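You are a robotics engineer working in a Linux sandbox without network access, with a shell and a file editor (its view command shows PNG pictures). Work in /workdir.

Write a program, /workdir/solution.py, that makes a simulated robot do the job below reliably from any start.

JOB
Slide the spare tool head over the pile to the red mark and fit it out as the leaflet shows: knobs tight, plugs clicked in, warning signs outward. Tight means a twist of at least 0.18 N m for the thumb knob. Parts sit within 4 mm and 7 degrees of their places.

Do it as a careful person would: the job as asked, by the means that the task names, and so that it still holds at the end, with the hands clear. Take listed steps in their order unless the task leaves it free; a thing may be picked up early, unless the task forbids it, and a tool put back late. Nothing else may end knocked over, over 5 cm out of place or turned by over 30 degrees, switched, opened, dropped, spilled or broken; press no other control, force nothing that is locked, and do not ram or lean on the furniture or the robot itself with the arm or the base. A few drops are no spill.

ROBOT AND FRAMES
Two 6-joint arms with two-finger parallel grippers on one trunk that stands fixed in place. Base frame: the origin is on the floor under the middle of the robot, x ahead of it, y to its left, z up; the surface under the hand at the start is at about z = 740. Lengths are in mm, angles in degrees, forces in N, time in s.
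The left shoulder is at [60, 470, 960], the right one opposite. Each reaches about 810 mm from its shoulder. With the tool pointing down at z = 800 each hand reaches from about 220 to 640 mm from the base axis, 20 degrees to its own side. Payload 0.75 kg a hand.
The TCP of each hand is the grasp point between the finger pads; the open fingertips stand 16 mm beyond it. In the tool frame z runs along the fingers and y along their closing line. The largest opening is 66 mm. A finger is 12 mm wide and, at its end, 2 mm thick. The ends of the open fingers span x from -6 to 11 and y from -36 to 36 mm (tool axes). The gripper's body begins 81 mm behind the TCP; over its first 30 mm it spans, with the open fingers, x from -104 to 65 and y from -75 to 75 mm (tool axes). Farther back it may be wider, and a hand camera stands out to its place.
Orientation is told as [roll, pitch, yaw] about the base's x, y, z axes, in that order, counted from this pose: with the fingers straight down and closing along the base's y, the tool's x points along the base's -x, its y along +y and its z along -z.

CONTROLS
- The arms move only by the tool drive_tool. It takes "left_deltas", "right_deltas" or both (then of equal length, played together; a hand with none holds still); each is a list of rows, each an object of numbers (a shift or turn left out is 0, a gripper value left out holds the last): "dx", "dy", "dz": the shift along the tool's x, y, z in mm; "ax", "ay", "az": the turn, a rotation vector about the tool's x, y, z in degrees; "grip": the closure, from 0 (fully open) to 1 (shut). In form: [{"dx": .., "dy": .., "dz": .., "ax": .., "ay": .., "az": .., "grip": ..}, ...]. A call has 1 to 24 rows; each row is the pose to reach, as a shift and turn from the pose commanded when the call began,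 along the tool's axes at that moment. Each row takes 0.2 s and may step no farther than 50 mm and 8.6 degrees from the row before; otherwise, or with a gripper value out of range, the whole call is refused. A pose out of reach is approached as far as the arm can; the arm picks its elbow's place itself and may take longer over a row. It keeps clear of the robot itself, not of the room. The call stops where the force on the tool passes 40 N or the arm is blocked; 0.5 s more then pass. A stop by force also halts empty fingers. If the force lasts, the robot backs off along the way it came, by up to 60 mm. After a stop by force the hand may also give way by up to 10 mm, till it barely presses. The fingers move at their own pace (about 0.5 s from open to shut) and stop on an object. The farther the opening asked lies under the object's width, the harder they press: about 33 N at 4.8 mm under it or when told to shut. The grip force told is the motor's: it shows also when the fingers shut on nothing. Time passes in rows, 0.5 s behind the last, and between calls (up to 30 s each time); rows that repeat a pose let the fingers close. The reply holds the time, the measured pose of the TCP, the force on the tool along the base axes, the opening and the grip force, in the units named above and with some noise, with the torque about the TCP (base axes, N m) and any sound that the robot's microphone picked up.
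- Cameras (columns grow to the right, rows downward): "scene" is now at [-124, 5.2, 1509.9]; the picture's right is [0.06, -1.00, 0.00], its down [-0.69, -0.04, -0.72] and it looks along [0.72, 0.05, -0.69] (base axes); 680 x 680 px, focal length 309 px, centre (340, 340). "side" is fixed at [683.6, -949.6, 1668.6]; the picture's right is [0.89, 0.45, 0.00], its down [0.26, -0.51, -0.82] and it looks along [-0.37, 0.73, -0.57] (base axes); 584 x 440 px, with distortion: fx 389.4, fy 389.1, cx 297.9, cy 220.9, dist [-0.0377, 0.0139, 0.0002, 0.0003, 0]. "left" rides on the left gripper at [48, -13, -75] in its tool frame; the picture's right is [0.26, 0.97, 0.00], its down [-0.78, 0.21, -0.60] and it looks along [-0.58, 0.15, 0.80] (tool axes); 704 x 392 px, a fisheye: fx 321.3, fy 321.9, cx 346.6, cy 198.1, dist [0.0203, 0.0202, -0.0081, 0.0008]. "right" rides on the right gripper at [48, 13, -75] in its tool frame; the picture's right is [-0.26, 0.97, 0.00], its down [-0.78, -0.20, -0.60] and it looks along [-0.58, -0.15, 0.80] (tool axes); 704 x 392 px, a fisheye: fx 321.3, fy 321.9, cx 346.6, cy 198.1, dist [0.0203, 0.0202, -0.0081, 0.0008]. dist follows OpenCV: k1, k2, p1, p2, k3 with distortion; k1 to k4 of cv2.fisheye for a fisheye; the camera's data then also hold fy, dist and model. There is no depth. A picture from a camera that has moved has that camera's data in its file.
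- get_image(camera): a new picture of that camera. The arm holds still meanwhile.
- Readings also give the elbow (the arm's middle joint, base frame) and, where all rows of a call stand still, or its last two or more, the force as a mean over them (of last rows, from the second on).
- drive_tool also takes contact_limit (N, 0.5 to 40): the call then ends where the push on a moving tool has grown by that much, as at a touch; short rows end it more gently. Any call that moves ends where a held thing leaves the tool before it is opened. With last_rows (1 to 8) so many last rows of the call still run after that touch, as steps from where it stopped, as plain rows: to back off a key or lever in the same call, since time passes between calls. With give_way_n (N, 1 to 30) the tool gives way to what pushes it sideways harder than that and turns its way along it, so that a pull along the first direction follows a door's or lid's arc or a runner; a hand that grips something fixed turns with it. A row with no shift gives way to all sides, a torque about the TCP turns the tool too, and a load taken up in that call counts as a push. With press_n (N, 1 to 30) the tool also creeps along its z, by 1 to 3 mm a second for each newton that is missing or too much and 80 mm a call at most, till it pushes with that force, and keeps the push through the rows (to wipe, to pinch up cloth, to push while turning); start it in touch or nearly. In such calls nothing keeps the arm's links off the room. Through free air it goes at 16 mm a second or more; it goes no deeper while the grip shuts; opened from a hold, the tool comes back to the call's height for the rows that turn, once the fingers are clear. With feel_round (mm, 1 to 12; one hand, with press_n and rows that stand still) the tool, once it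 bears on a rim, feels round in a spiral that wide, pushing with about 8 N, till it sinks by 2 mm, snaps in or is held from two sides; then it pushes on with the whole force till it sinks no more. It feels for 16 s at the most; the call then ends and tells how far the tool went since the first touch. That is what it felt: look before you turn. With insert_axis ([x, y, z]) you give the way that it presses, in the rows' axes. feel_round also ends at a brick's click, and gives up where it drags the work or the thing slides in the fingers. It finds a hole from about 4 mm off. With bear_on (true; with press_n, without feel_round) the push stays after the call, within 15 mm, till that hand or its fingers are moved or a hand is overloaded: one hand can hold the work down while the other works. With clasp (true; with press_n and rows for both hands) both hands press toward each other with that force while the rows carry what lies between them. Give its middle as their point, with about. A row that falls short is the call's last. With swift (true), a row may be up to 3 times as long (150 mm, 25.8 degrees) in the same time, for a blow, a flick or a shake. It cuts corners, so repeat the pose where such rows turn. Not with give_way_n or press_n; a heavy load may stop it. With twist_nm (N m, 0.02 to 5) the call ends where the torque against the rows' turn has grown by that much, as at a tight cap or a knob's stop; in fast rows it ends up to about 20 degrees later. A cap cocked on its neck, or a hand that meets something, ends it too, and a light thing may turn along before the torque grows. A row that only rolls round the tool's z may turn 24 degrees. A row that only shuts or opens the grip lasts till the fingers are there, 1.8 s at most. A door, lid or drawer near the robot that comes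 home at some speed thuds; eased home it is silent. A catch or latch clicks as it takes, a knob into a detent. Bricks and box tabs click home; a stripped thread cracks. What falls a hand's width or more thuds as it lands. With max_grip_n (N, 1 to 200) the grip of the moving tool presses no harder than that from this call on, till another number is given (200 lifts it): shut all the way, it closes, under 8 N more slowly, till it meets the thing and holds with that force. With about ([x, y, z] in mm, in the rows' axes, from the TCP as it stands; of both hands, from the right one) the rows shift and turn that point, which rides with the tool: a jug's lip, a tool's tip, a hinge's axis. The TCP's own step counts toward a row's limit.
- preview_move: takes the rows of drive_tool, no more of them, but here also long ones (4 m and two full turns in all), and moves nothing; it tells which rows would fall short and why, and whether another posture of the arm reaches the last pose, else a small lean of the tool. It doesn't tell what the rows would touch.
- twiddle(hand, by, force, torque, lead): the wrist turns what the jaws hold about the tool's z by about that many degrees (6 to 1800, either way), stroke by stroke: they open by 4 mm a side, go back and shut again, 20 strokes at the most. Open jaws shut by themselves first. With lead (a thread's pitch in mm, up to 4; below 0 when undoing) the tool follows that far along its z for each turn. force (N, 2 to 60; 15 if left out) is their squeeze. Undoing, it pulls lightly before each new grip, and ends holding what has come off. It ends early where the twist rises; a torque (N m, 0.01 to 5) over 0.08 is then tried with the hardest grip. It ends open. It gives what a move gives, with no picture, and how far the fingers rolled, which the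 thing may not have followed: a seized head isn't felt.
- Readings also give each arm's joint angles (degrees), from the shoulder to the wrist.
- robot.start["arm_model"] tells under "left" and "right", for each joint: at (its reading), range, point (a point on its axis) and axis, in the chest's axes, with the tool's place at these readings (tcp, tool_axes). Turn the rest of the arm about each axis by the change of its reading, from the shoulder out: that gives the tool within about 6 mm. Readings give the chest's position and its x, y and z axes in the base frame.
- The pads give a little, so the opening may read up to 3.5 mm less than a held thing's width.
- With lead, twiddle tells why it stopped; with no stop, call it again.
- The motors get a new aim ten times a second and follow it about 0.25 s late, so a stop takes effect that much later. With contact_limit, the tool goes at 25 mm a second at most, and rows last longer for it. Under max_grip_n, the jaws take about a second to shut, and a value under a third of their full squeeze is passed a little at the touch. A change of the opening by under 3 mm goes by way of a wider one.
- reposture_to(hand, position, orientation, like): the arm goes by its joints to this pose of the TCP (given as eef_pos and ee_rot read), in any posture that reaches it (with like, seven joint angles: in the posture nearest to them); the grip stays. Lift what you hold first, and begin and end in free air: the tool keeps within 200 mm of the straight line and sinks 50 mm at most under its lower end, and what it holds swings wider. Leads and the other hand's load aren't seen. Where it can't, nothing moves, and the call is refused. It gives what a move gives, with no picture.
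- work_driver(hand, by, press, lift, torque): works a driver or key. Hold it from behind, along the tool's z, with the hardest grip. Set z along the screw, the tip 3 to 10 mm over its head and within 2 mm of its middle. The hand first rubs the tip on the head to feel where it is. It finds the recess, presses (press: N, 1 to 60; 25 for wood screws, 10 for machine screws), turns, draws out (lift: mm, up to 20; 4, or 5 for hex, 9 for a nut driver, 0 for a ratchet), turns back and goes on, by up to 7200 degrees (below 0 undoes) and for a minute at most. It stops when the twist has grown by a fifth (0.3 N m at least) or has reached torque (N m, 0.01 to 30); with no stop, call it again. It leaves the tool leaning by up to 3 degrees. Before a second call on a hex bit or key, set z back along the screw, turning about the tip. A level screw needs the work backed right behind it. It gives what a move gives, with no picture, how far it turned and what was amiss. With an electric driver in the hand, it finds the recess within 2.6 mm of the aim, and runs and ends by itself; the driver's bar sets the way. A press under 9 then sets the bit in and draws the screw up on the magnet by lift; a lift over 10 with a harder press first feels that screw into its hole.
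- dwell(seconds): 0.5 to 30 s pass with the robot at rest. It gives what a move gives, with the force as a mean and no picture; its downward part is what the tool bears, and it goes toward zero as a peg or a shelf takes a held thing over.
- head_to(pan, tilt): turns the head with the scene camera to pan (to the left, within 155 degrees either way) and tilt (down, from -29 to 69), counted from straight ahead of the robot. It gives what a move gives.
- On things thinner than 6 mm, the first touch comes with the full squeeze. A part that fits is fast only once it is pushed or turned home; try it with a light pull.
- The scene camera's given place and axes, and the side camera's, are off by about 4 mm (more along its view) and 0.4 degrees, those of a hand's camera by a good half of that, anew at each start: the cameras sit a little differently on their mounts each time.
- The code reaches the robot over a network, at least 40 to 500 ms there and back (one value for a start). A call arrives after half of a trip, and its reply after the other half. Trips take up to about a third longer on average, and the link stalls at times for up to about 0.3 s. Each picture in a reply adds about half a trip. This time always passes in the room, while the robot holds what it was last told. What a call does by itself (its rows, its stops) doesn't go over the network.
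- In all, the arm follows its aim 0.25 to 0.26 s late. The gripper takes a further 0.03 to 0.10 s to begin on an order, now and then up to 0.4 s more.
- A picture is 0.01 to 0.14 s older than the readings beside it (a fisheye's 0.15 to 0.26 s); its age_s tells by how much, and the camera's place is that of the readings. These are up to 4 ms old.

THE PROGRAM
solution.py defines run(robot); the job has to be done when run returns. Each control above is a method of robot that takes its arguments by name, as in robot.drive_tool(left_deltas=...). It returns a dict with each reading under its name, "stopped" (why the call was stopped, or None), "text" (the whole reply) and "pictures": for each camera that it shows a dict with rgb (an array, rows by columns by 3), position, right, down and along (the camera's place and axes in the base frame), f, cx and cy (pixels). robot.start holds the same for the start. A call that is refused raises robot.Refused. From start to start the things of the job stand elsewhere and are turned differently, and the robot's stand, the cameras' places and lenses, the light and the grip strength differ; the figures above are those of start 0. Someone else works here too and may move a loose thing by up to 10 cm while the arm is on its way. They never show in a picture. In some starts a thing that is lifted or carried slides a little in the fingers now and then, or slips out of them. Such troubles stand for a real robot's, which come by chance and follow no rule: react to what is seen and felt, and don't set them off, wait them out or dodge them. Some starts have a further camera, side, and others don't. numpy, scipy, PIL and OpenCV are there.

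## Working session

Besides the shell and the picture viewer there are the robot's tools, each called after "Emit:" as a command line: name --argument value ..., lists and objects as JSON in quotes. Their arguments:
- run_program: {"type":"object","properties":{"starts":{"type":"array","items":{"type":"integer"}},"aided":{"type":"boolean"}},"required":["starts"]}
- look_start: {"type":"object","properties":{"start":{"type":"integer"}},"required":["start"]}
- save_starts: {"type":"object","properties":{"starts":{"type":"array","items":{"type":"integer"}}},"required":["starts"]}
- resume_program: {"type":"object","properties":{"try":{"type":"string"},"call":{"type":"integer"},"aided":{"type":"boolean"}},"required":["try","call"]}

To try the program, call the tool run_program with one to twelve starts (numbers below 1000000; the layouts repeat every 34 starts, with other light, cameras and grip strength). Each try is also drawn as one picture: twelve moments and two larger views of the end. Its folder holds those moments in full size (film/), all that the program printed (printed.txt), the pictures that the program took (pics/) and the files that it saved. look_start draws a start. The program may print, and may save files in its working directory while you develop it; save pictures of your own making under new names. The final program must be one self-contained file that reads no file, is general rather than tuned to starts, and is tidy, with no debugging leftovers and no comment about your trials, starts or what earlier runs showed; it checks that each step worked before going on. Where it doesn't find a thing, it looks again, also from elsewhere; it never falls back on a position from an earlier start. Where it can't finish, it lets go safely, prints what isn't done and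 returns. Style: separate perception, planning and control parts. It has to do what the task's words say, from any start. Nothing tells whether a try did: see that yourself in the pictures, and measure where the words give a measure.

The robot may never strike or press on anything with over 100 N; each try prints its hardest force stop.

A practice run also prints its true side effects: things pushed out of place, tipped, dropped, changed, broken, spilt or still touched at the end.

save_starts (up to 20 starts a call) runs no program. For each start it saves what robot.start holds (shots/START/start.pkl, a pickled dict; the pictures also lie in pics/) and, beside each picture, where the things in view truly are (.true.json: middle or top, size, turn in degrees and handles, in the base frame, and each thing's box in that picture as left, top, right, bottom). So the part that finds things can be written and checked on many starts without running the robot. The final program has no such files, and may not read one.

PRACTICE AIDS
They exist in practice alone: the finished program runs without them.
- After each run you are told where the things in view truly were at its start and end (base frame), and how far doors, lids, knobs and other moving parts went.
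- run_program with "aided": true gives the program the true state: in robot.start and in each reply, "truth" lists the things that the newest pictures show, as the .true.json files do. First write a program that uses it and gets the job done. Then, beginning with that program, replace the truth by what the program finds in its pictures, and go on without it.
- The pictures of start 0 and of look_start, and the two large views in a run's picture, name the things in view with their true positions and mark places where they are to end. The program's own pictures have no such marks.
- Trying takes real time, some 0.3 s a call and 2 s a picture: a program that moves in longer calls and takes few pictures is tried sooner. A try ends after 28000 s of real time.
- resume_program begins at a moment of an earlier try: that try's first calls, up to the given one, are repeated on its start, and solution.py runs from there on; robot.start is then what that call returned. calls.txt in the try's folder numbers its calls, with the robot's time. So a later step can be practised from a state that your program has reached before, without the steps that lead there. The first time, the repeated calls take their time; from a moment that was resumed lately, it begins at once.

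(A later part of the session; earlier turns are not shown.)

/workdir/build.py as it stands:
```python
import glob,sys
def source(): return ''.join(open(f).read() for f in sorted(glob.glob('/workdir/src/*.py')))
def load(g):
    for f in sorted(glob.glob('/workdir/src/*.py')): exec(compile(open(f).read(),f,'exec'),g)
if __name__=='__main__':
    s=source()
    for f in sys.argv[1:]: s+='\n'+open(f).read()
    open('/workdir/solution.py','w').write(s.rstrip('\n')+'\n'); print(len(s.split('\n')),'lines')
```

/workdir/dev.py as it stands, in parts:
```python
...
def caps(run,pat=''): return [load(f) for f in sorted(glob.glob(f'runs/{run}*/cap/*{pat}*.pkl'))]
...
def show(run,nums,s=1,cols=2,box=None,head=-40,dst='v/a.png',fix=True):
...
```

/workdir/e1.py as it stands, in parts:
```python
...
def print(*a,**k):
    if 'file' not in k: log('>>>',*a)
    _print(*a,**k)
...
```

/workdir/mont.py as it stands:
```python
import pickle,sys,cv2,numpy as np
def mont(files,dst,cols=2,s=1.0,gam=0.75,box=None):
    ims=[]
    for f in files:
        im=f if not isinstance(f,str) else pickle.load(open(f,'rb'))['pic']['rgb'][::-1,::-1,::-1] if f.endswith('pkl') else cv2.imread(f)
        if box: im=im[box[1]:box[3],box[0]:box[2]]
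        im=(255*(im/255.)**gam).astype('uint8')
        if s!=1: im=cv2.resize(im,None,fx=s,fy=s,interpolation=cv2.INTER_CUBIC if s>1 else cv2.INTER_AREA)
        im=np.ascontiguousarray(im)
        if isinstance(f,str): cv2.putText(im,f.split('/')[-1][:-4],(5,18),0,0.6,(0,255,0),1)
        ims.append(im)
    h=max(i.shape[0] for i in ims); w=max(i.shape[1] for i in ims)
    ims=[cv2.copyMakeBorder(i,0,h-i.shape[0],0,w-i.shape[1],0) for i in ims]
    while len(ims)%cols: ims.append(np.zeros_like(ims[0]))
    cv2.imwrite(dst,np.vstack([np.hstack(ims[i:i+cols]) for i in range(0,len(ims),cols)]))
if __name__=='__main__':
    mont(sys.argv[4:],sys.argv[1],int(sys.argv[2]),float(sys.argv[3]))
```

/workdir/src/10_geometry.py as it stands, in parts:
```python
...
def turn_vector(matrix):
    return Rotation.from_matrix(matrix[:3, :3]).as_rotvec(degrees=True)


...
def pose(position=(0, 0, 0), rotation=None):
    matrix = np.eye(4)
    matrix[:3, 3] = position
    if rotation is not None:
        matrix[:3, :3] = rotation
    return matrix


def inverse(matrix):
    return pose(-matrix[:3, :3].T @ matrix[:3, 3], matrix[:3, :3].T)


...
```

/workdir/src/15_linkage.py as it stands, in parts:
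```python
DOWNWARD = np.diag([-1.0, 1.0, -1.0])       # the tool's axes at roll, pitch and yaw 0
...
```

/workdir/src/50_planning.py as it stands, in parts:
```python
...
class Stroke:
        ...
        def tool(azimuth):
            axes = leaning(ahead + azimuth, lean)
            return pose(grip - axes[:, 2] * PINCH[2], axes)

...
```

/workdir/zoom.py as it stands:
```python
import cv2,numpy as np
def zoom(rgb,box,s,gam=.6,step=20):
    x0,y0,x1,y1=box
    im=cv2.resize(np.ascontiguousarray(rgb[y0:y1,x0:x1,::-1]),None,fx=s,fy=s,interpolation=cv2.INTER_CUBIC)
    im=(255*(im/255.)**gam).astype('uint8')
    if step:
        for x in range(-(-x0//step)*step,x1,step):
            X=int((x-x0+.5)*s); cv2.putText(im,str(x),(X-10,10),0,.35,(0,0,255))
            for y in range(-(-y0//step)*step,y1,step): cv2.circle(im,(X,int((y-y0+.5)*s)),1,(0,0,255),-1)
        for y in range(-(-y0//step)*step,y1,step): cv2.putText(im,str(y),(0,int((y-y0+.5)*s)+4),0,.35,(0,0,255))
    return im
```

```bash
cd /workdir && grep -n -A200 "== tk" runs/030_start13/log.txt | head -110 | cut -c1-200
```

```text
38:== tk 0 right 1 g 6 0/10 0/40 cost 0.3 t 219.7
39-   [44] pre [-0.3 0.3 -0.3 -0.1 0.2 0.0] 0.53 131 cam None
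40-   [45] pre [0.0 -0.2 0.6 -0.1 0.2 -0.0] 0.59 134 cam None
41-   [46] held [0.1 0.2 -1.2 -0.0 0.2 -0.1] 0.58 120 cam 0.71 w 28.4
42-   [47] held [-0.1 0.0 0.1 -0.0 0.3 -0.0] 0.55 120 cam 0.7 w 28.4
43-   settle [0.0 0.0 14.8] [-0.7 0.0 0.4]
44-   [48] held [-0.1 -0.0 0.1 0.1 0.0 0.0] 0.56 120 cam 0.69 w 28.4
45-   settle [0.0 0.0 14.8] [-0.0 0.1 -0.4]
46-   tip to [0.0 0.0 5.8] [-0.3 0.2 5.2] [3.0, 2.6, 10.4]
47-   [49] held [-0.1 -0.1 0.3 -0.2 0.1 0.0] 0.56 119 cam 0.72 w 28.3
48-   [50] seated tk [0.2 -0.1 -0.9 -0.4 0.5 -0.0] z 109.1 0.57 131 cam 0.71
49-== tighten right 0 304.0 t 245.2
50-   [51] seated tk [0.0 -0.1 -0.5 0.1 -0.1 0.0] z 109.5 0.71 133 cam 0.75
51-    twist 0.04 [7.7, 5.1, 3.9] 28.3 22.9
52-    twist 0.11 [-2.9, -4.2, -0.6] 28.4 22.9
53-   [52] seated tk [0.1 -0.1 0.3 -0.1 -0.2 0.0] z 108.7 0.73 135 cam 0.75
54-    twist 0.08 [0.4, 0.2, 0.2] 28.6 23.1
55-    twist 0.11 [-1.3, -1.9, -0.2] 28.6 22.3
56-   [53] seated tk [0.1 -0.1 0.3 -0.1 -0.1 0.0] z 108.0 0.67 134 cam 0.75
57-    twist 0.05 [-2.5, -1.8, 0.1] 28.7 22.7
58-    twist 0.06 [6.7, 4.4, 5.1] 28.7 23.2
59-   [54] seated tk [0.1 -0.1 0.1 0.1 -0.2 0.0] z 107.0 0.68 137 cam 0.75
60-    twist 0.08 [2.2, 1.6, 6.2] 28.2 23.2
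61-    twist 0.03 [-4.4, -2.4, -0.5] 28.2 23.0
62-   [55] seated tk [0.1 -0.2 0.2 -0.1 -0.2 0.0] z 106.2 0.73 134 cam 0.75
63-    twist 0.1 [1.0, 0.9, 0.2] 28.2 23.5
64-    twist 0.05 [7.3, 5.5, 4.0] 28.2 23.7
65-   [56] seated tk [0.0 -0.0 0.2 0.0 -0.2 0.0] z 105.3 0.7 134 cam 0.75
66-    twist 0.08 [-4.0, -2.9, -0.1] 28.4 22.8
67-    twist 0.0 [6.6, 5.4, 2.1] 28.4 23.3
68-    twist 0.04 [3.7, 1.8, 2.1] 28.4 23.2
69-    twist 0.03 [1.2, -0.6, 0.2] 28.4 23.3
70-    twist 0.11 [3.7, 2.7, 1.0] 28.4 22.8
71-   [57] seated tk [0.0 -0.2 0.3 -0.1 -0.2 -0.0] z 104.5 0.73 137 cam 0.76
72-    twist 0.08 [-2.2, -3.0, 3.3] 28.6 23.5
73-    twist 0.02 [3.3, 2.6, 4.9] 28.6 22.8
74-    twist 0.05 [3.8, 3.1, 5.6] 28.6 23.0
75-    twist 0.06 [3.9, 4.1, 4.5] 28.6 23.2
76-    twist 0.02 [-7.8, -7.0, 0.5] 28.6 22.4
77-   [58] seated tk [0.0 -0.1 0.2 -0.0 -0.1 0.0] z 103.6 0.67 122 cam 0.74
78-    twist 0.29 [3.7, 2.4, 3.0] 28.4 22.9
79-    twist 0.36 [0.7, 1.1, 1.1] 28.3 22.6
80-    twist 0.44 [0.8, -0.4, -0.1] 28.6 23.3
81-    twist 0.28 [-2.6, 0.1, -0.6] 28.3 22.8
82-    twist 0.13 [7.2, 1.4, -0.5] 16.7 23.1
83-   HEAD moved 39.9 to -0.5
84-   [59] seated tk [0.1 0.0 0.4 0.0 -0.2 0.0] z 103.6 0.69 70 cam 0.8
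85-   ! right 444.8 ['stopped in row 4 (right hand): the force on the tool passed its limit at 40 N (the readings are from after the stop); the commanded pose is now the measured one']
86->>> Trying again: the right hand met something.
87-== tighten right 0 304.0 t 446.1
88-   [60] seated tk [0.0 -0.1 -0.1 -0.1 -0.1 -0.0] z 103.5 0.65 131 cam 0.78
89-    twist 0.37 [-7.3, -7.4, -7.5] 28.6 23.1
90-    twist 0.31 [0.7, 0.4, -4.1] 28.5 23.3
91-    twist 0.44 [0.3, -1.1, -3.9] 28.3 22.9
92-    twist 0.49 [12.3, 5.5, 4.5] 28.7 23.8
93-== slide right 40/40 t 474.1
94-   HEAD moved -39.8 to -40.3
95:== tk 1 right 1 g 8 20/60 20/50 cost 1.4 t 491.6
96-   [61] pre [-0.4 0.0 -0.1 -0.1 -0.1 -0.0] 0.73 139 cam (0.69, 477)
97-   [62] pre [-0.0 -0.2 0.0 -0.3 0.1 -0.0] 0.82 135 cam (0.69, 272)
98-   [63] held [-0.1 0.0 -0.5 -1.2 0.3 0.6] 0.7 125 cam 0.79 w 27.8
99-   [64] held [0.1 -0.0 0.3 0.1 0.0 -0.1] 0.79 124 cam 0.77 w 27.7
100-   [65] held [0.0 0.0 -0.1 -0.0 0.0 0.0] 0.81 124 cam 0.75 w 27.7
101-   [66] held [-0.0 -0.0 0.0 -0.0 -0.0 -0.0] 0.79 124 cam 0.76 w 27.7
102-   [67] held [0.0 0.0 -0.0 -0.0 0.0 0.0] 0.8 124 cam 0.75 w 27.7
103-   settle [0.0 0.0 14.8] [0.8 0.8 6.0]
104-   [68] held [-0.0 0.0 0.0 0.0 0.0 -0.0] 0.84 124 cam 0.78 w 27.7
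105-   settle [0.0 0.0 14.8] [0.5 0.5 5.3]
106-   tip to [0.0 0.0 5.8] [0.8 1.5 12.7] [3.0, 5.3, 5.5]
107-   [69] held [0.0 -0.0 -0.0 0.0 -0.1 -0.0] 0.8 124 cam 0.78 w 27.7
108-   tip to [0.0 0.0 15.8] [0.9 0.9 19.4] [-12.2, -17.4, -1.4]
109-   settle [0.0 0.0 14.8] [0.0 0.2 -0.8]
110-   [70] held [0.0 0.0 0.0 -0.0 0.0 0.0] 0.76 124 cam 0.77 w 27.7
111-   settle [0.0 0.0 14.8] [-0.1 0.2 -0.4]
112-   tip to [0.0 0.0 5.8] [0.6 1.5 9.7] [4.4, 5.0, 4.8]
113-   [71] held [-0.0 -0.0 -0.0 -0.0 -0.0 0.0] 0.79 124 cam 0.8 w 27.7
114-   tip to [0.4 0.6 6.8] [1.0 1.7 12.8] [-13.8, -19.2, -1.8]
115-   [72] seated tk [-0.3 0.2 -1.6 -0.9 -0.8 0.0] z 108.4 0.13 112 cam 0.72
116-   [73] seated tk [0.1 -0.5 1.6 1.3 0.3 -0.0] z 111.6 0.15 142 cam 0.73
117-   [74] seated tk [0.1 0.1 0.6 0.8 1.3 0.0] z 110.6 0.15 141 cam 0.73
118-   [75] seated tk [0.1 0.5 -0.8 -1.6 -1.3 -0.0] z 109.2 0.18 147 cam 0.71
119-   [76] seated tk [0.3 0.3 13.4 -0.6 0.8 -0.0] z 123.4 0.16 141 cam 0.78
120->>> Trying again: the thumb knob is not in its seat.
121-== searched 3 79 565.0 rg[5 -310 0] rg[6 -400 0] sg[76 -354 0] bn[-159 90 0] bn[-138 132 0] vv[118 216 0] fs[-96 458 0] fs[-138 186 0] ls[-198 407 0] ls[66 206 0] tk[-58 55 110]L missing []
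122:== tk 1 left 1 g 10 37/28 40/-30 cost 5.5 t 565.0
123-   [80] pre [-0.2 1.2 0.2 -0.1 0.2 -3.8] 0.25 150 cam (0.69, 375)
124->>> Trying again: the thumb knob is not where it was.
125-== searched 3 83 586.4 rg[5 -310 0] rg[6 -400 0] sg[76 -354 0] bn[-159 90 0] bn[-138 132 0] vv[118 216 0] fs[-96 458 0] fs[-138 186 0] ls[-198 407 0] ls[66 206 0] tk[-59 55 110]L missing []
126:== tk 1 left 1 g 10 37/26 40/-30 cost 5.9 t 586.4
127-   [84] pre [0.0 1.0 0.0 -0.1 0.1 -1.8] 0.28 150 cam (0.69, 374)
128->>> Trying again: the thumb knob is not where it was.
129-== searched 3 87 607.2 rg[5 -310 0] rg[6 -400 0] sg[76 -354 0] bn[-159 90 0] bn[-138 132 0] vv[118 216 0] fs[-96 458 0] fs[-138 186 0] ls[-198 407 0] ls[66 206 0] tk[-59 55 110]L missing []
130:== tk 1 left 1 g 10 37/26 40/-30 cost 5.9 t 607.2
131-   [88] pre [-1.2 -0.3 0.0 -0.0 0.1 -0.6] 0.31 150 cam (0.69, 372)
132->>> Trying again: the thumb knob is not where it was.
133-== searched 3 91 628.1 rg[5 -310 0] rg[6 -400 0] sg[76 -354 0] bn[-159 90 0] bn[-138 132 0] vv[118 216 0] fs[-96 458 0] fs[-138 186 0] ls[-198 407 0] ls[66 206 0] tk[-58 55 110]L missing []
134:== tk 1 left 1 g 10 37/28 40/-30 cost 5.5 t 628.1
135-   [92] pre [-1.7 -0.2 -0.1 -0.0 0.0 -3.2] 0.32 146 cam (0.69, 371)
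136->>> Trying again: the thumb knob is not where it was.
137-== searched 3 95 649.5 rg[5 -310 0] rg[6 -400 0] sg[76 -354 0] bn[-159 90 0] bn[-138 132 0] vv[118 216 0] fs[-96 458 0] fs[-138 186 0] ls[-198 407 0] ls[66 206 0] tk[-59 55 110]L missing []
138:== tk 1 left 1 g 10 37/26 40/-30 cost 5.9 t 649.5
139-   [96] pre [-0.0 0.6 -0.0 -0.1 0.1 -1.1] 0.24 149 cam (0.7, 379)
140->>> Trying again: the thumb knob is not where it was.
141-== searched 3 99 670.8 rg[5 -310 0] rg[6 -400 0] sg[76 -354 0] bn[-159 90 0] bn[-138 132 0] vv[118 216 0] fs[-96 458 0] fs[-138 186 0] ls[-198 407 0] ls[66 206 0] tk[-59 55 110]L missing []
142:== tk 1 left 1 g 10 37/28 40/-30 cost 5.5 t 670.8
143-   [100] pre [-1.0 0.1 0.0 -0.1 0.1 -2.3] 0.3 148 cam (0.7, 375)
144->>> Trying again: the thumb knob is not where it was.
145-== searched 3 103 691.5 rg[5 -310 0] rg[6 -400 0] sg[76 -354 0] bn[-159 90 0] bn[-138 132 0] vv[118 216 0] fs[-96 458 0] fs[-138 186 0] ls[-198 407 0] ls[66 206 0] tk[-58 55 110]L missing []
146->>> Not done: 1 x thumb knob not fitted; 2 x lifting sucker not fitted; 2 x forwarding sucker not fitted; 1 x vacuum valve not fitted; 2 x blower nozzle not fitted; 1 x sucker guard not fitted; 2 
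147-real time 473 robot 697.8
```

```bash
cd /workdir && cat > t1.py <<'E'
from dev import *
for v in caps('030_start3'):
    if 'kind' in v.d and int(v.name[:3]) in range(41,47):
        print(v.name, turn_vector(v.d['where']), v.d['where'][:3,3], 'tool',v.tool[:3,3], turn_vector(v.tool@inverse(pose(rotation=DOWNWARD))))
show('030_start3',[41,42,43,44],s=1)
E
python t1.py; for r in 10 15; do grep -h "twist\|== tighten\|HEAD\|seated tk" runs/030_start$r/log.txt | awk '/twist/{printf "%s ", $2; next} /seated/{printf "|z%s ", $11; next} {print ""; print $0}' ; grep -h twist runs/030_start$r/log.txt | tail -1; done; grep -h "seated ss\|== square" runs/030_start13/log.txt runs/030_start10/log.txt runs/030_start15/log.txt
```

```text
041_held [  0.96   2.54 -89.22] [-193.2   -98.72   29.36] tool [-191.71  -89.52  106.5 ] [ -6.49  -4.98 -88.95]
042_held [-0.46 -5.77  0.02] [-67.37  45.99  55.18] tool [-87.67  46.31 135.27] [ 0.11 -6.73 -0.02]
043_held [ 0.09 -8.04 -0.01] [-66.05  46.36  57.34] tool [-84.96  46.07 137.55] [ 0.46  1.74 -0.17]
044_held [  0.15 -18.91   0.21] [-51.3   46.37  60.54] tool [-79.79  45.99 137.67] [ 0.41 12.33 -0.09]
045_held [  0.34 -17.51  -0.48] [-52.03  47.08  59.92] tool [-73.82  46.62 136.88] [ 0.33 33.77 -0.43]
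046_held [  0.44 -15.66  -0.56] [-40.82  46.22  52.61] tool [-60.58  45.63 132.24] [ 0.22 33.87 -0.47]

   HEAD moved 24.0 to 24.0

   HEAD moved -24.5 to -0.5

   HEAD moved -39.3 to -39.8
|z109.2 
== tighten right 0 304.0 t 288.2
|z109.7 0.11 0.12 |z108.9 0.08 0.06 |z108.2 0.04 0.06 |z107.2 0.07 0.08 |z106.3 0.04 0.08 |z105.5 0.05 0.12 -0.0 0.1 0.13 |z104.7 0.08 0.08 0.08 0.09 0.07 |z103.8 0.48 |z109.6 
== tighten left 0 304.0 t 536.4
|z110.0 0.02 0.08 |z109.1 0.06 0.06 |z108.4 0.08 0.06 |z107.5 0.05 0.07 |z106.7 0.03 0.04 |z105.8 0.09 0.03 |z104.9 0.04 0.06 0.04 0.08 0.02 |z104.2 0.43 0.43 0.49     twist 0.49 [13.8, -14.7, 8.4] 28.1 32.9

   HEAD moved -40.3 to -40.3
|z108.8 
== tighten right 0 304.0 t 223.3
|z109.6 0.03 0.12 |z108.9 0.04 0.13 |z107.9 0.03 0.12 |z107.1 0.01 0.1 |z106.3 0.06 0.1 |z105.4 0.03 0.06 0.04 0.03 0.11 |z104.7 0.03 0.07 0.04 0.01 0.05 |z103.7 0.47 |z109.2 
== tighten right 0 304.0 t 426.8
|z109.6 0.04 0.05 |z109.0 0.08 0.06 |z107.9 0.09 0.07 |z107.3 0.1 0.06 |z106.3 0.05 0.03 |z105.5 0.11 0.08 0.1 0.03 0.02 |z104.6 0.11 0.05 0.05 0.05 0.03 |z103.9 0.26 0.51 
   HEAD moved -2.2 to -42.5

   HEAD moved 2.0 to -40.5
    twist 0.51 [-0.8, -1.2, 1.2] 28.5 32.6
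   [33] seated ss [0.3 -0.4 0.2 -0.1 -0.8 -7.2] z 34.9 0.79 213 cam 0.78
== square 0 left 1 20/-0 t 160.8
   [34] seated ss [-1.3 1.3 0.3 -0.1 0.6 -8.2] z 35.0 0.7 284 cam 0.77
== square 0 left 1 20/-0 t 171.4
   [35] seated ss [-1.2 1.4 0.3 -0.2 0.6 -8.0] z 35.0 0.7 282 cam 0.78
== square 0 left 1 20/-0 t 180.7
   [36] seated ss [1.7 0.8 1.4 -0.2 -1.3 -0.2] z 36.1 0.74 279 cam 0.78
   [43] seated ss [2.0 -0.5 1.7 -0.1 -2.7 -0.1] z 36.4 0.74 298 cam 0.74
   [33] seated ss [0.6 -0.6 0.5 0.2 -1.4 -7.5] z 35.2 0.77 213 cam 0.73
== square 0 right 1 20/-0 t 199.0
   [34] seated ss [2.2 1.2 1.2 0.1 -1.9 0.2] z 35.9 0.73 274 cam 0.8
   [42] seated ss [4.1 1.2 1.0 0.2 -3.9 0.1] z 35.7 0.87 117 cam 0.78
   [33] seated ss [-0.2 -0.2 0.9 0.4 0.1 0.2] z 35.6 0.55 284 cam 0.69
   [41] seated ss [-0.3 -0.4 2.1 0.4 -0.1 -4.4] z 36.8 0.63 112 cam 0.8
== square 0 right 1 20/-0 t 181.7
   [42] seated ss [1.8 0.3 2.0 -0.2 -1.9 -0.2] z 36.7 0.64 277 cam 0.76
```

View /workdir/v/a.png

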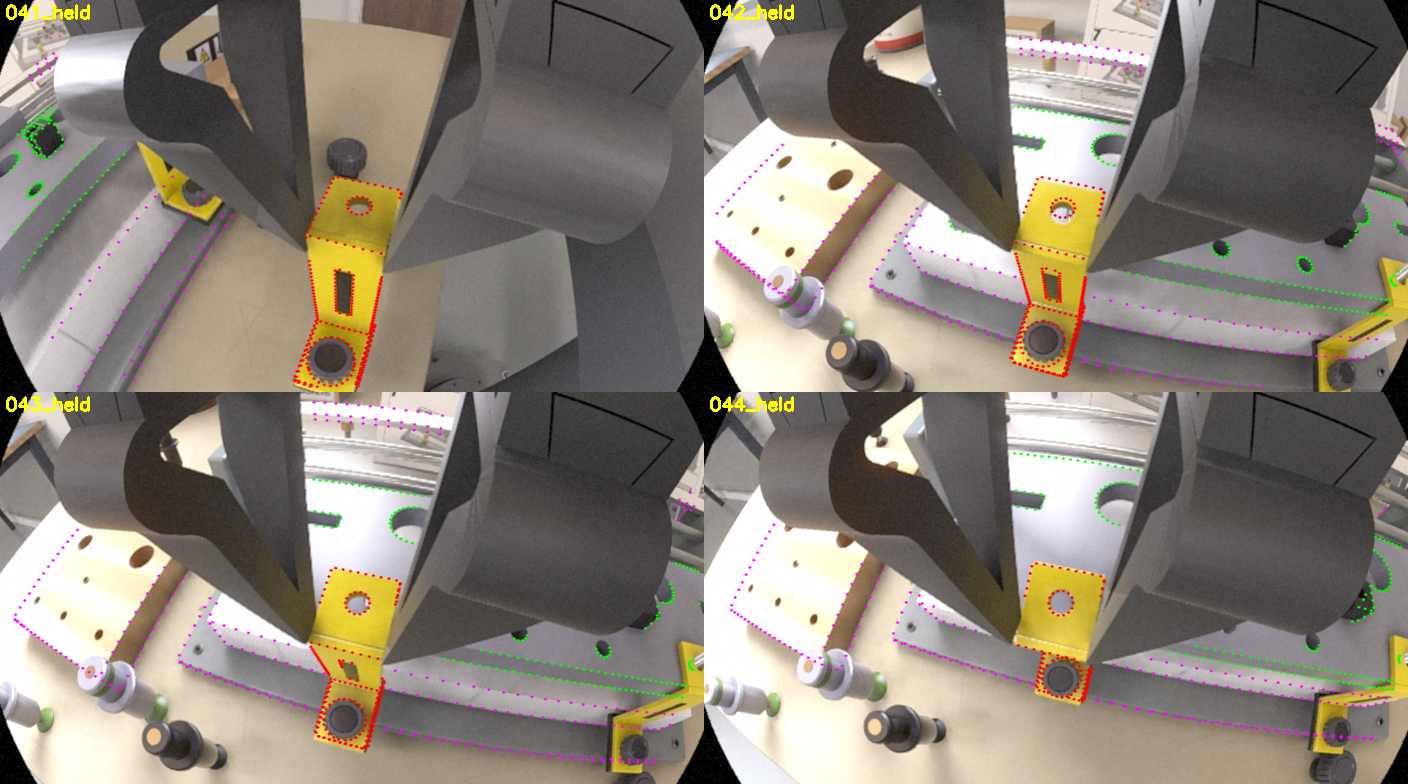

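```bash
cd /workdir && cat src/46_search.py; grep -n -A32 "^def head_shift" src/42_calibration.py; grep -n -A26 "^def fit_camera" src/42_calibration.py; grep -n -B1 -A1 "HEAD moved" runs/030_start10/log.txt | head -12 | cut -c1-150
```

```text
# =============================================================================
# Perception: finding the fixture, the leaflet and the parts
# =============================================================================

def red_spots(view):
    """The middles of the largest red patches, as pixels."""
    red, green, blue = np.moveaxis(view.tone, -1, 0)
    mask = (red - np.maximum(green, blue) > 0.5) & (green - blue < 0.25)
    _, _, sizes, middles = cv2.connectedComponentsWithStats(mask.astype(np.uint8))
    areas = sizes[1:, cv2.CC_STAT_AREA]
    return [middles[1 + i] for i in np.argsort(-areas)[:3] if areas[i] > 80]


def find_fixture(view, calibration, joints, yaw):
    """Start a calibration by the head's red handle, with the fixture turned by about yaw."""
    for pixel in red_spots(view):
        calibration.start_from(np.eye(4))
        view.pose = calibration.camera(joints)
        handle = view.on_level(pixel, TABLE_TOP + HANDLE[2])
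        calibration.start_from(pose(HANDLE) @ inverse(pose(handle, rot_z(yaw))))
        view.pose = calibration.camera(joints)
        fit = fit_camera(view, Bench(calibration.base).fixture(), [], calibration.doubt(joints))
        if fit and fit.count > 200:
            calibration.learn(joints, view.pose, fit.covariance)
            return True
    return False


def best(options):
    """Of some (score, pose), the one with the highest score."""
    return max(options, key=lambda option: option[0])


class Survey:
    """Several views of the table, searched together for parts that are not known yet."""

    SPACING, LIKELY, SURE = 4.0, 0.27, 0.45
    TO_TINT = np.float32([[1 / 3, 1 / 3, 1 / 3], [1, -1, 0], [0.5, 0.5, -1]])

    def __init__(self, bench):
        self.things, self.views = bench.things(), []        # things: what may hide a part
        self.ground = bench.ground(self.SPACING)

    def add(self, view):
        view.depth = depth_image(view, self.things + view.fingers())
        table = self.ground[::5, ::5].reshape(-1, 3)
        pixels, weights = self._see(view, table[(table[:, 2] == 0) & (table[:, 0] < 150)])
        if (weights > 0).sum() > 10:
            table_tone = np.median(sample(view.tone, pixels[weights > 0]), 0)
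            view.tint = (view.tone - table_tone) @ self.TO_TINT.T
            self.views.append(view)

    @staticmethod
    def _see(view, points):
        """The points' pixels, and how well the view shows each: from 0 to 1."""
        pixels, distance = view.project(points), np.linalg.norm(points - view.eye, axis=-1)
        free = view.shows(pixels, 6) & (sample(view.depth, pixels)[..., 0] > distance - 3)
        return pixels, free * ((560 - distance) / 250).clip(0, 1)

    def spots(self, kind, height):
        """Points at a height over the ground at which the views agree on a patch of the kind's colour."""
        points, total, weight = self.ground + height * UP, 0.0, 0.3
        for view in self.views:
            pixels, weights = self._see(view, points)
            likeness = np.exp(-0.5 * (((view.tint - kind.tint[0]) / kind.tint[1]) ** 2).sum(2)).astype(np.float32)
            patch = cv2.GaussianBlur(likeness, (0, 0), 2.5) - 0.8 * cv2.blur(likeness, (61, 61))
            total, weight = total + weights * sample(patch, pixels)[..., 0], weight + weights
        score = cv2.GaussianBlur(total / weight, (0, 0), 1.0)
        peaks = (score == cv2.dilate(score, np.ones((9, 9)))) & (score > 0.05)
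        return points[peaks][np.argsort(-score[peaks])]

    def match(self, thing, reach, step, blur, most=5):
        """Shift a body over the table to where its edges agree best with the views: (score, pose)."""
        body, where = thing
        steps = np.arange(-reach, reach + 0.1, step)
        shifts = np.stack(np.meshgrid(steps, steps), -1).reshape(-1, 2)
        outline = apply(where, body.corners[::max(1, len(body.corners) // 12)])
        total, weight = np.zeros(len(shifts)), 60.0
        for view in sorted(self.views, key=lambda view: -self._see(view, outline)[1].sum())[:most]:
            points, tangents = visible_edges(view, [thing])
            weights = self._see(view, points)[1] if len(points) else np.zeros(0)
            if weights.any():
                points, tangents, weights = (array[weights > 0] for array in (points, tangents, weights))
                pixels, normals = edge_normals(view, points, tangents)
                flow = np.stack([view.project(points + axis) - pixels for axis in np.eye(3)[:2]])
                total += edge_agreement(view, pixels + np.tensordot(shifts, flow, 1), normals, blur) @ weights
                weight += weights.sum()
        return total.max() / weight, shifted(where, (*shifts[total.argmax()], 0))

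    def place(self, kind, rest, spot):
        """The best pose of a part that rests in some way with its bulk near a spot: (score, pose)."""
        def turned(where, yaw):
            return kind.body, nudged(where, vec(0, 0, 0, 0, 0, yaw), apply(where, kind.bulk))

        where = shifted(rest, spot - apply(rest, kind.bulk))
        if kind.round and rest[2, 2] > 0.9:
            return self.match((kind.body, self.match((kind.body, where), 10, 2, 1.5)[1]), 2, 0.5, 0.8)
        _, where = best(self.match(turned(where, yaw), 14, 2, 2.0, 3) for yaw in range(0, 360, 15))
        _, where = best(self.match(turned(where, yaw), 3, 1, 1.2) for yaw in (-10, -5, 0, 5, 10))
        return best(self.match(turned(where, yaw), 1.5, 0.5, 0.8) for yaw in (-2, 0, 2))

    def leaflet(self):
        """The leaflet's pose, behind the fixture, or None."""
        _, where = best(self.match((LEAFLET, pose((x, y, 0), rot_z(yaw))), 20, 4, 2.5, 4)
                        for x in (140, 180, 220) for y in (-140, -100, -60, -20) for yaw in range(-16, 17, 4))
        for reach, step, blur, yaws in ((8, 2, 2.0, (-3, -1.5, 0, 1.5, 3)), (2, 1, 1.0, (-1, -0.5, 0, 0.5, 1))):
            score, where = best(self.match((LEAFLET, where @ pose(rotation=rot_z(yaw))), reach, step, blur, 8)
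                                for yaw in yaws)
        return where if score > 0.15 else None

    def find(self, kind, count, known, lying=False):
        """The poses of up to count parts of a kind that do not coincide with known things."""
        def vacant(point, things):
            return all(body.distance(apply(inverse(where), [point]))[0] > 3 for body, where in things)

        def chosen(least):
            things = []
            for score, where in sorted(options, key=lambda option: -option[0]):
                if score > least and vacant(apply(where, kind.bulk), things + others):
                    things.append((kind.body, where))
            return [where for _, where in things[:count]]

        others = [thing for thing in known if thing[0] is not RACKS]
        options = [self.match((kind.body, slot @ pose(rotation=rot_z(yaw))), 3, 0.5, 0.8)
                   for slot in kind.slots for yaw in (0, 180)]
        for rest in kind.rests[1:] if lying else kind.rests[:1]:
            spots = (spot for spot in self.spots(kind, apply(rest, kind.bulk)[2]) if vacant(spot, known))
            for spot in itertools.islice(spots, 30 if kind.round and not lying else 6):
                if len(chosen(self.SURE)) < count:
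                    options.append(self.place(kind, rest, spot))
        return chosen(self.LIKELY)
117:def head_shift(view, head, screens):
118-    """How far the head plainly lies along its rails from where it is believed, or 0."""
119-    points, tangents = visible_edges(view, [(HEAD, head)], screens + view.fingers(), 2.0)
120-    across = np.abs(tangents[:, 1]) < 0.8
121-    if across.sum() < 40:
122-        return 0.0
123-    shifts = np.arange(-TRAVEL - 3, TRAVEL, 0.5) - head[1, 3]
124-    moved = points[across] + shifts[:, None, None] * (0, 1, 0)
125-    scores = edge_agreement(view, *edge_normals(view, moved, tangents[across]), 1.2).mean(1)
126-    plain = scores.max() > max(0.2, 1.4 * scores[np.abs(shifts) < 1.2].max(initial=0))
127-    return shifts[scores.argmax()] if plain else 0.0
128-
129-
130-def fit_mount(view):
131-    """The camera's pose in the tool's frame, by the edges of the open fingers."""
132-    tool = view.tool
133-    for reaches in ((7, 6, 5), (4, 3, 2, 1.5, 1.5)):
134-        points, tangents = visible_edges(view, fingers_at(tool, view.width))
135-        fit = fit_edges(view, points, tangents, view.eye, np.diag([1, 1, 1, 0.2, 0.2, 0.2]), reaches)
136-        tool = fit.motion @ tool
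137-    return inverse(tool) @ view.pose, fit.support
90:def fit_camera(view, things, screens, doubt):
91-    """Correct the view's pose by the edges of things whose places are known."""
92-    slack = np.sqrt(np.diag(doubt))
93-    swing = norm(slack[3:]) + norm(slack[:3]) / 4
94-    freedom = np.linalg.cholesky(4 * doubt)
95-    start, tried = view.pose, []
96-
97-    def edges():
98-        return visible_edges(view, things, list(screens) + view.fingers(), 2.0)
99-
100-    points, tangents = edges()
101-    swings = [np.eye(4)]
102-    if swing > 1.0 and len(points) > 40:
103-        span = min(3 * swing, 9.0)
104-        swings = best_swing(view, points[::2], tangents[::2], (span, span, span), 0.6, 2.0)
105-    for first in swings:
106-        view.pose = inverse(first) @ start
107-        for reaches in ((8, 6, 4), (3, 2, 1.5, 1.5)) if swing > 1.0 else ((4, 3, 2, 1.5, 1.5),):
108-            fit = fit_edges(view, *edges(), view.eye, freedom, reaches)
109-            view.pose = inverse(fit.motion) @ view.pose
110-        tried.append((fit, view.pose))
111-    fit, found = max(tried, key=lambda pair: pair[0].support)
112-    good = fit.support > 0.45 and fit.count > 60
113-    view.pose = found if good else start
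114-    return fit if good else None
115-
116-
2-cal left [0.72, 0.71, 0.71, 0.69, 0.73, 0.71] [0.0 0.1 -0.3 0.5 -1.6 2.0]
3:   HEAD moved 24.0 to 24.0
4:   HEAD moved -24.5 to -0.5
5-cal right [0.74, 0.76, 0.75, 0.69, 0.71, 0.73] [0.1 -0.0 0.1 -5.5 -0.4 -0.2]
--
7-== slide left 40/-40 t 135.6
8:   HEAD moved -39.3 to -39.8
9-== ss 0 right 1 g 7 10/128 10/-0 cost 3.1 t 158.1
```

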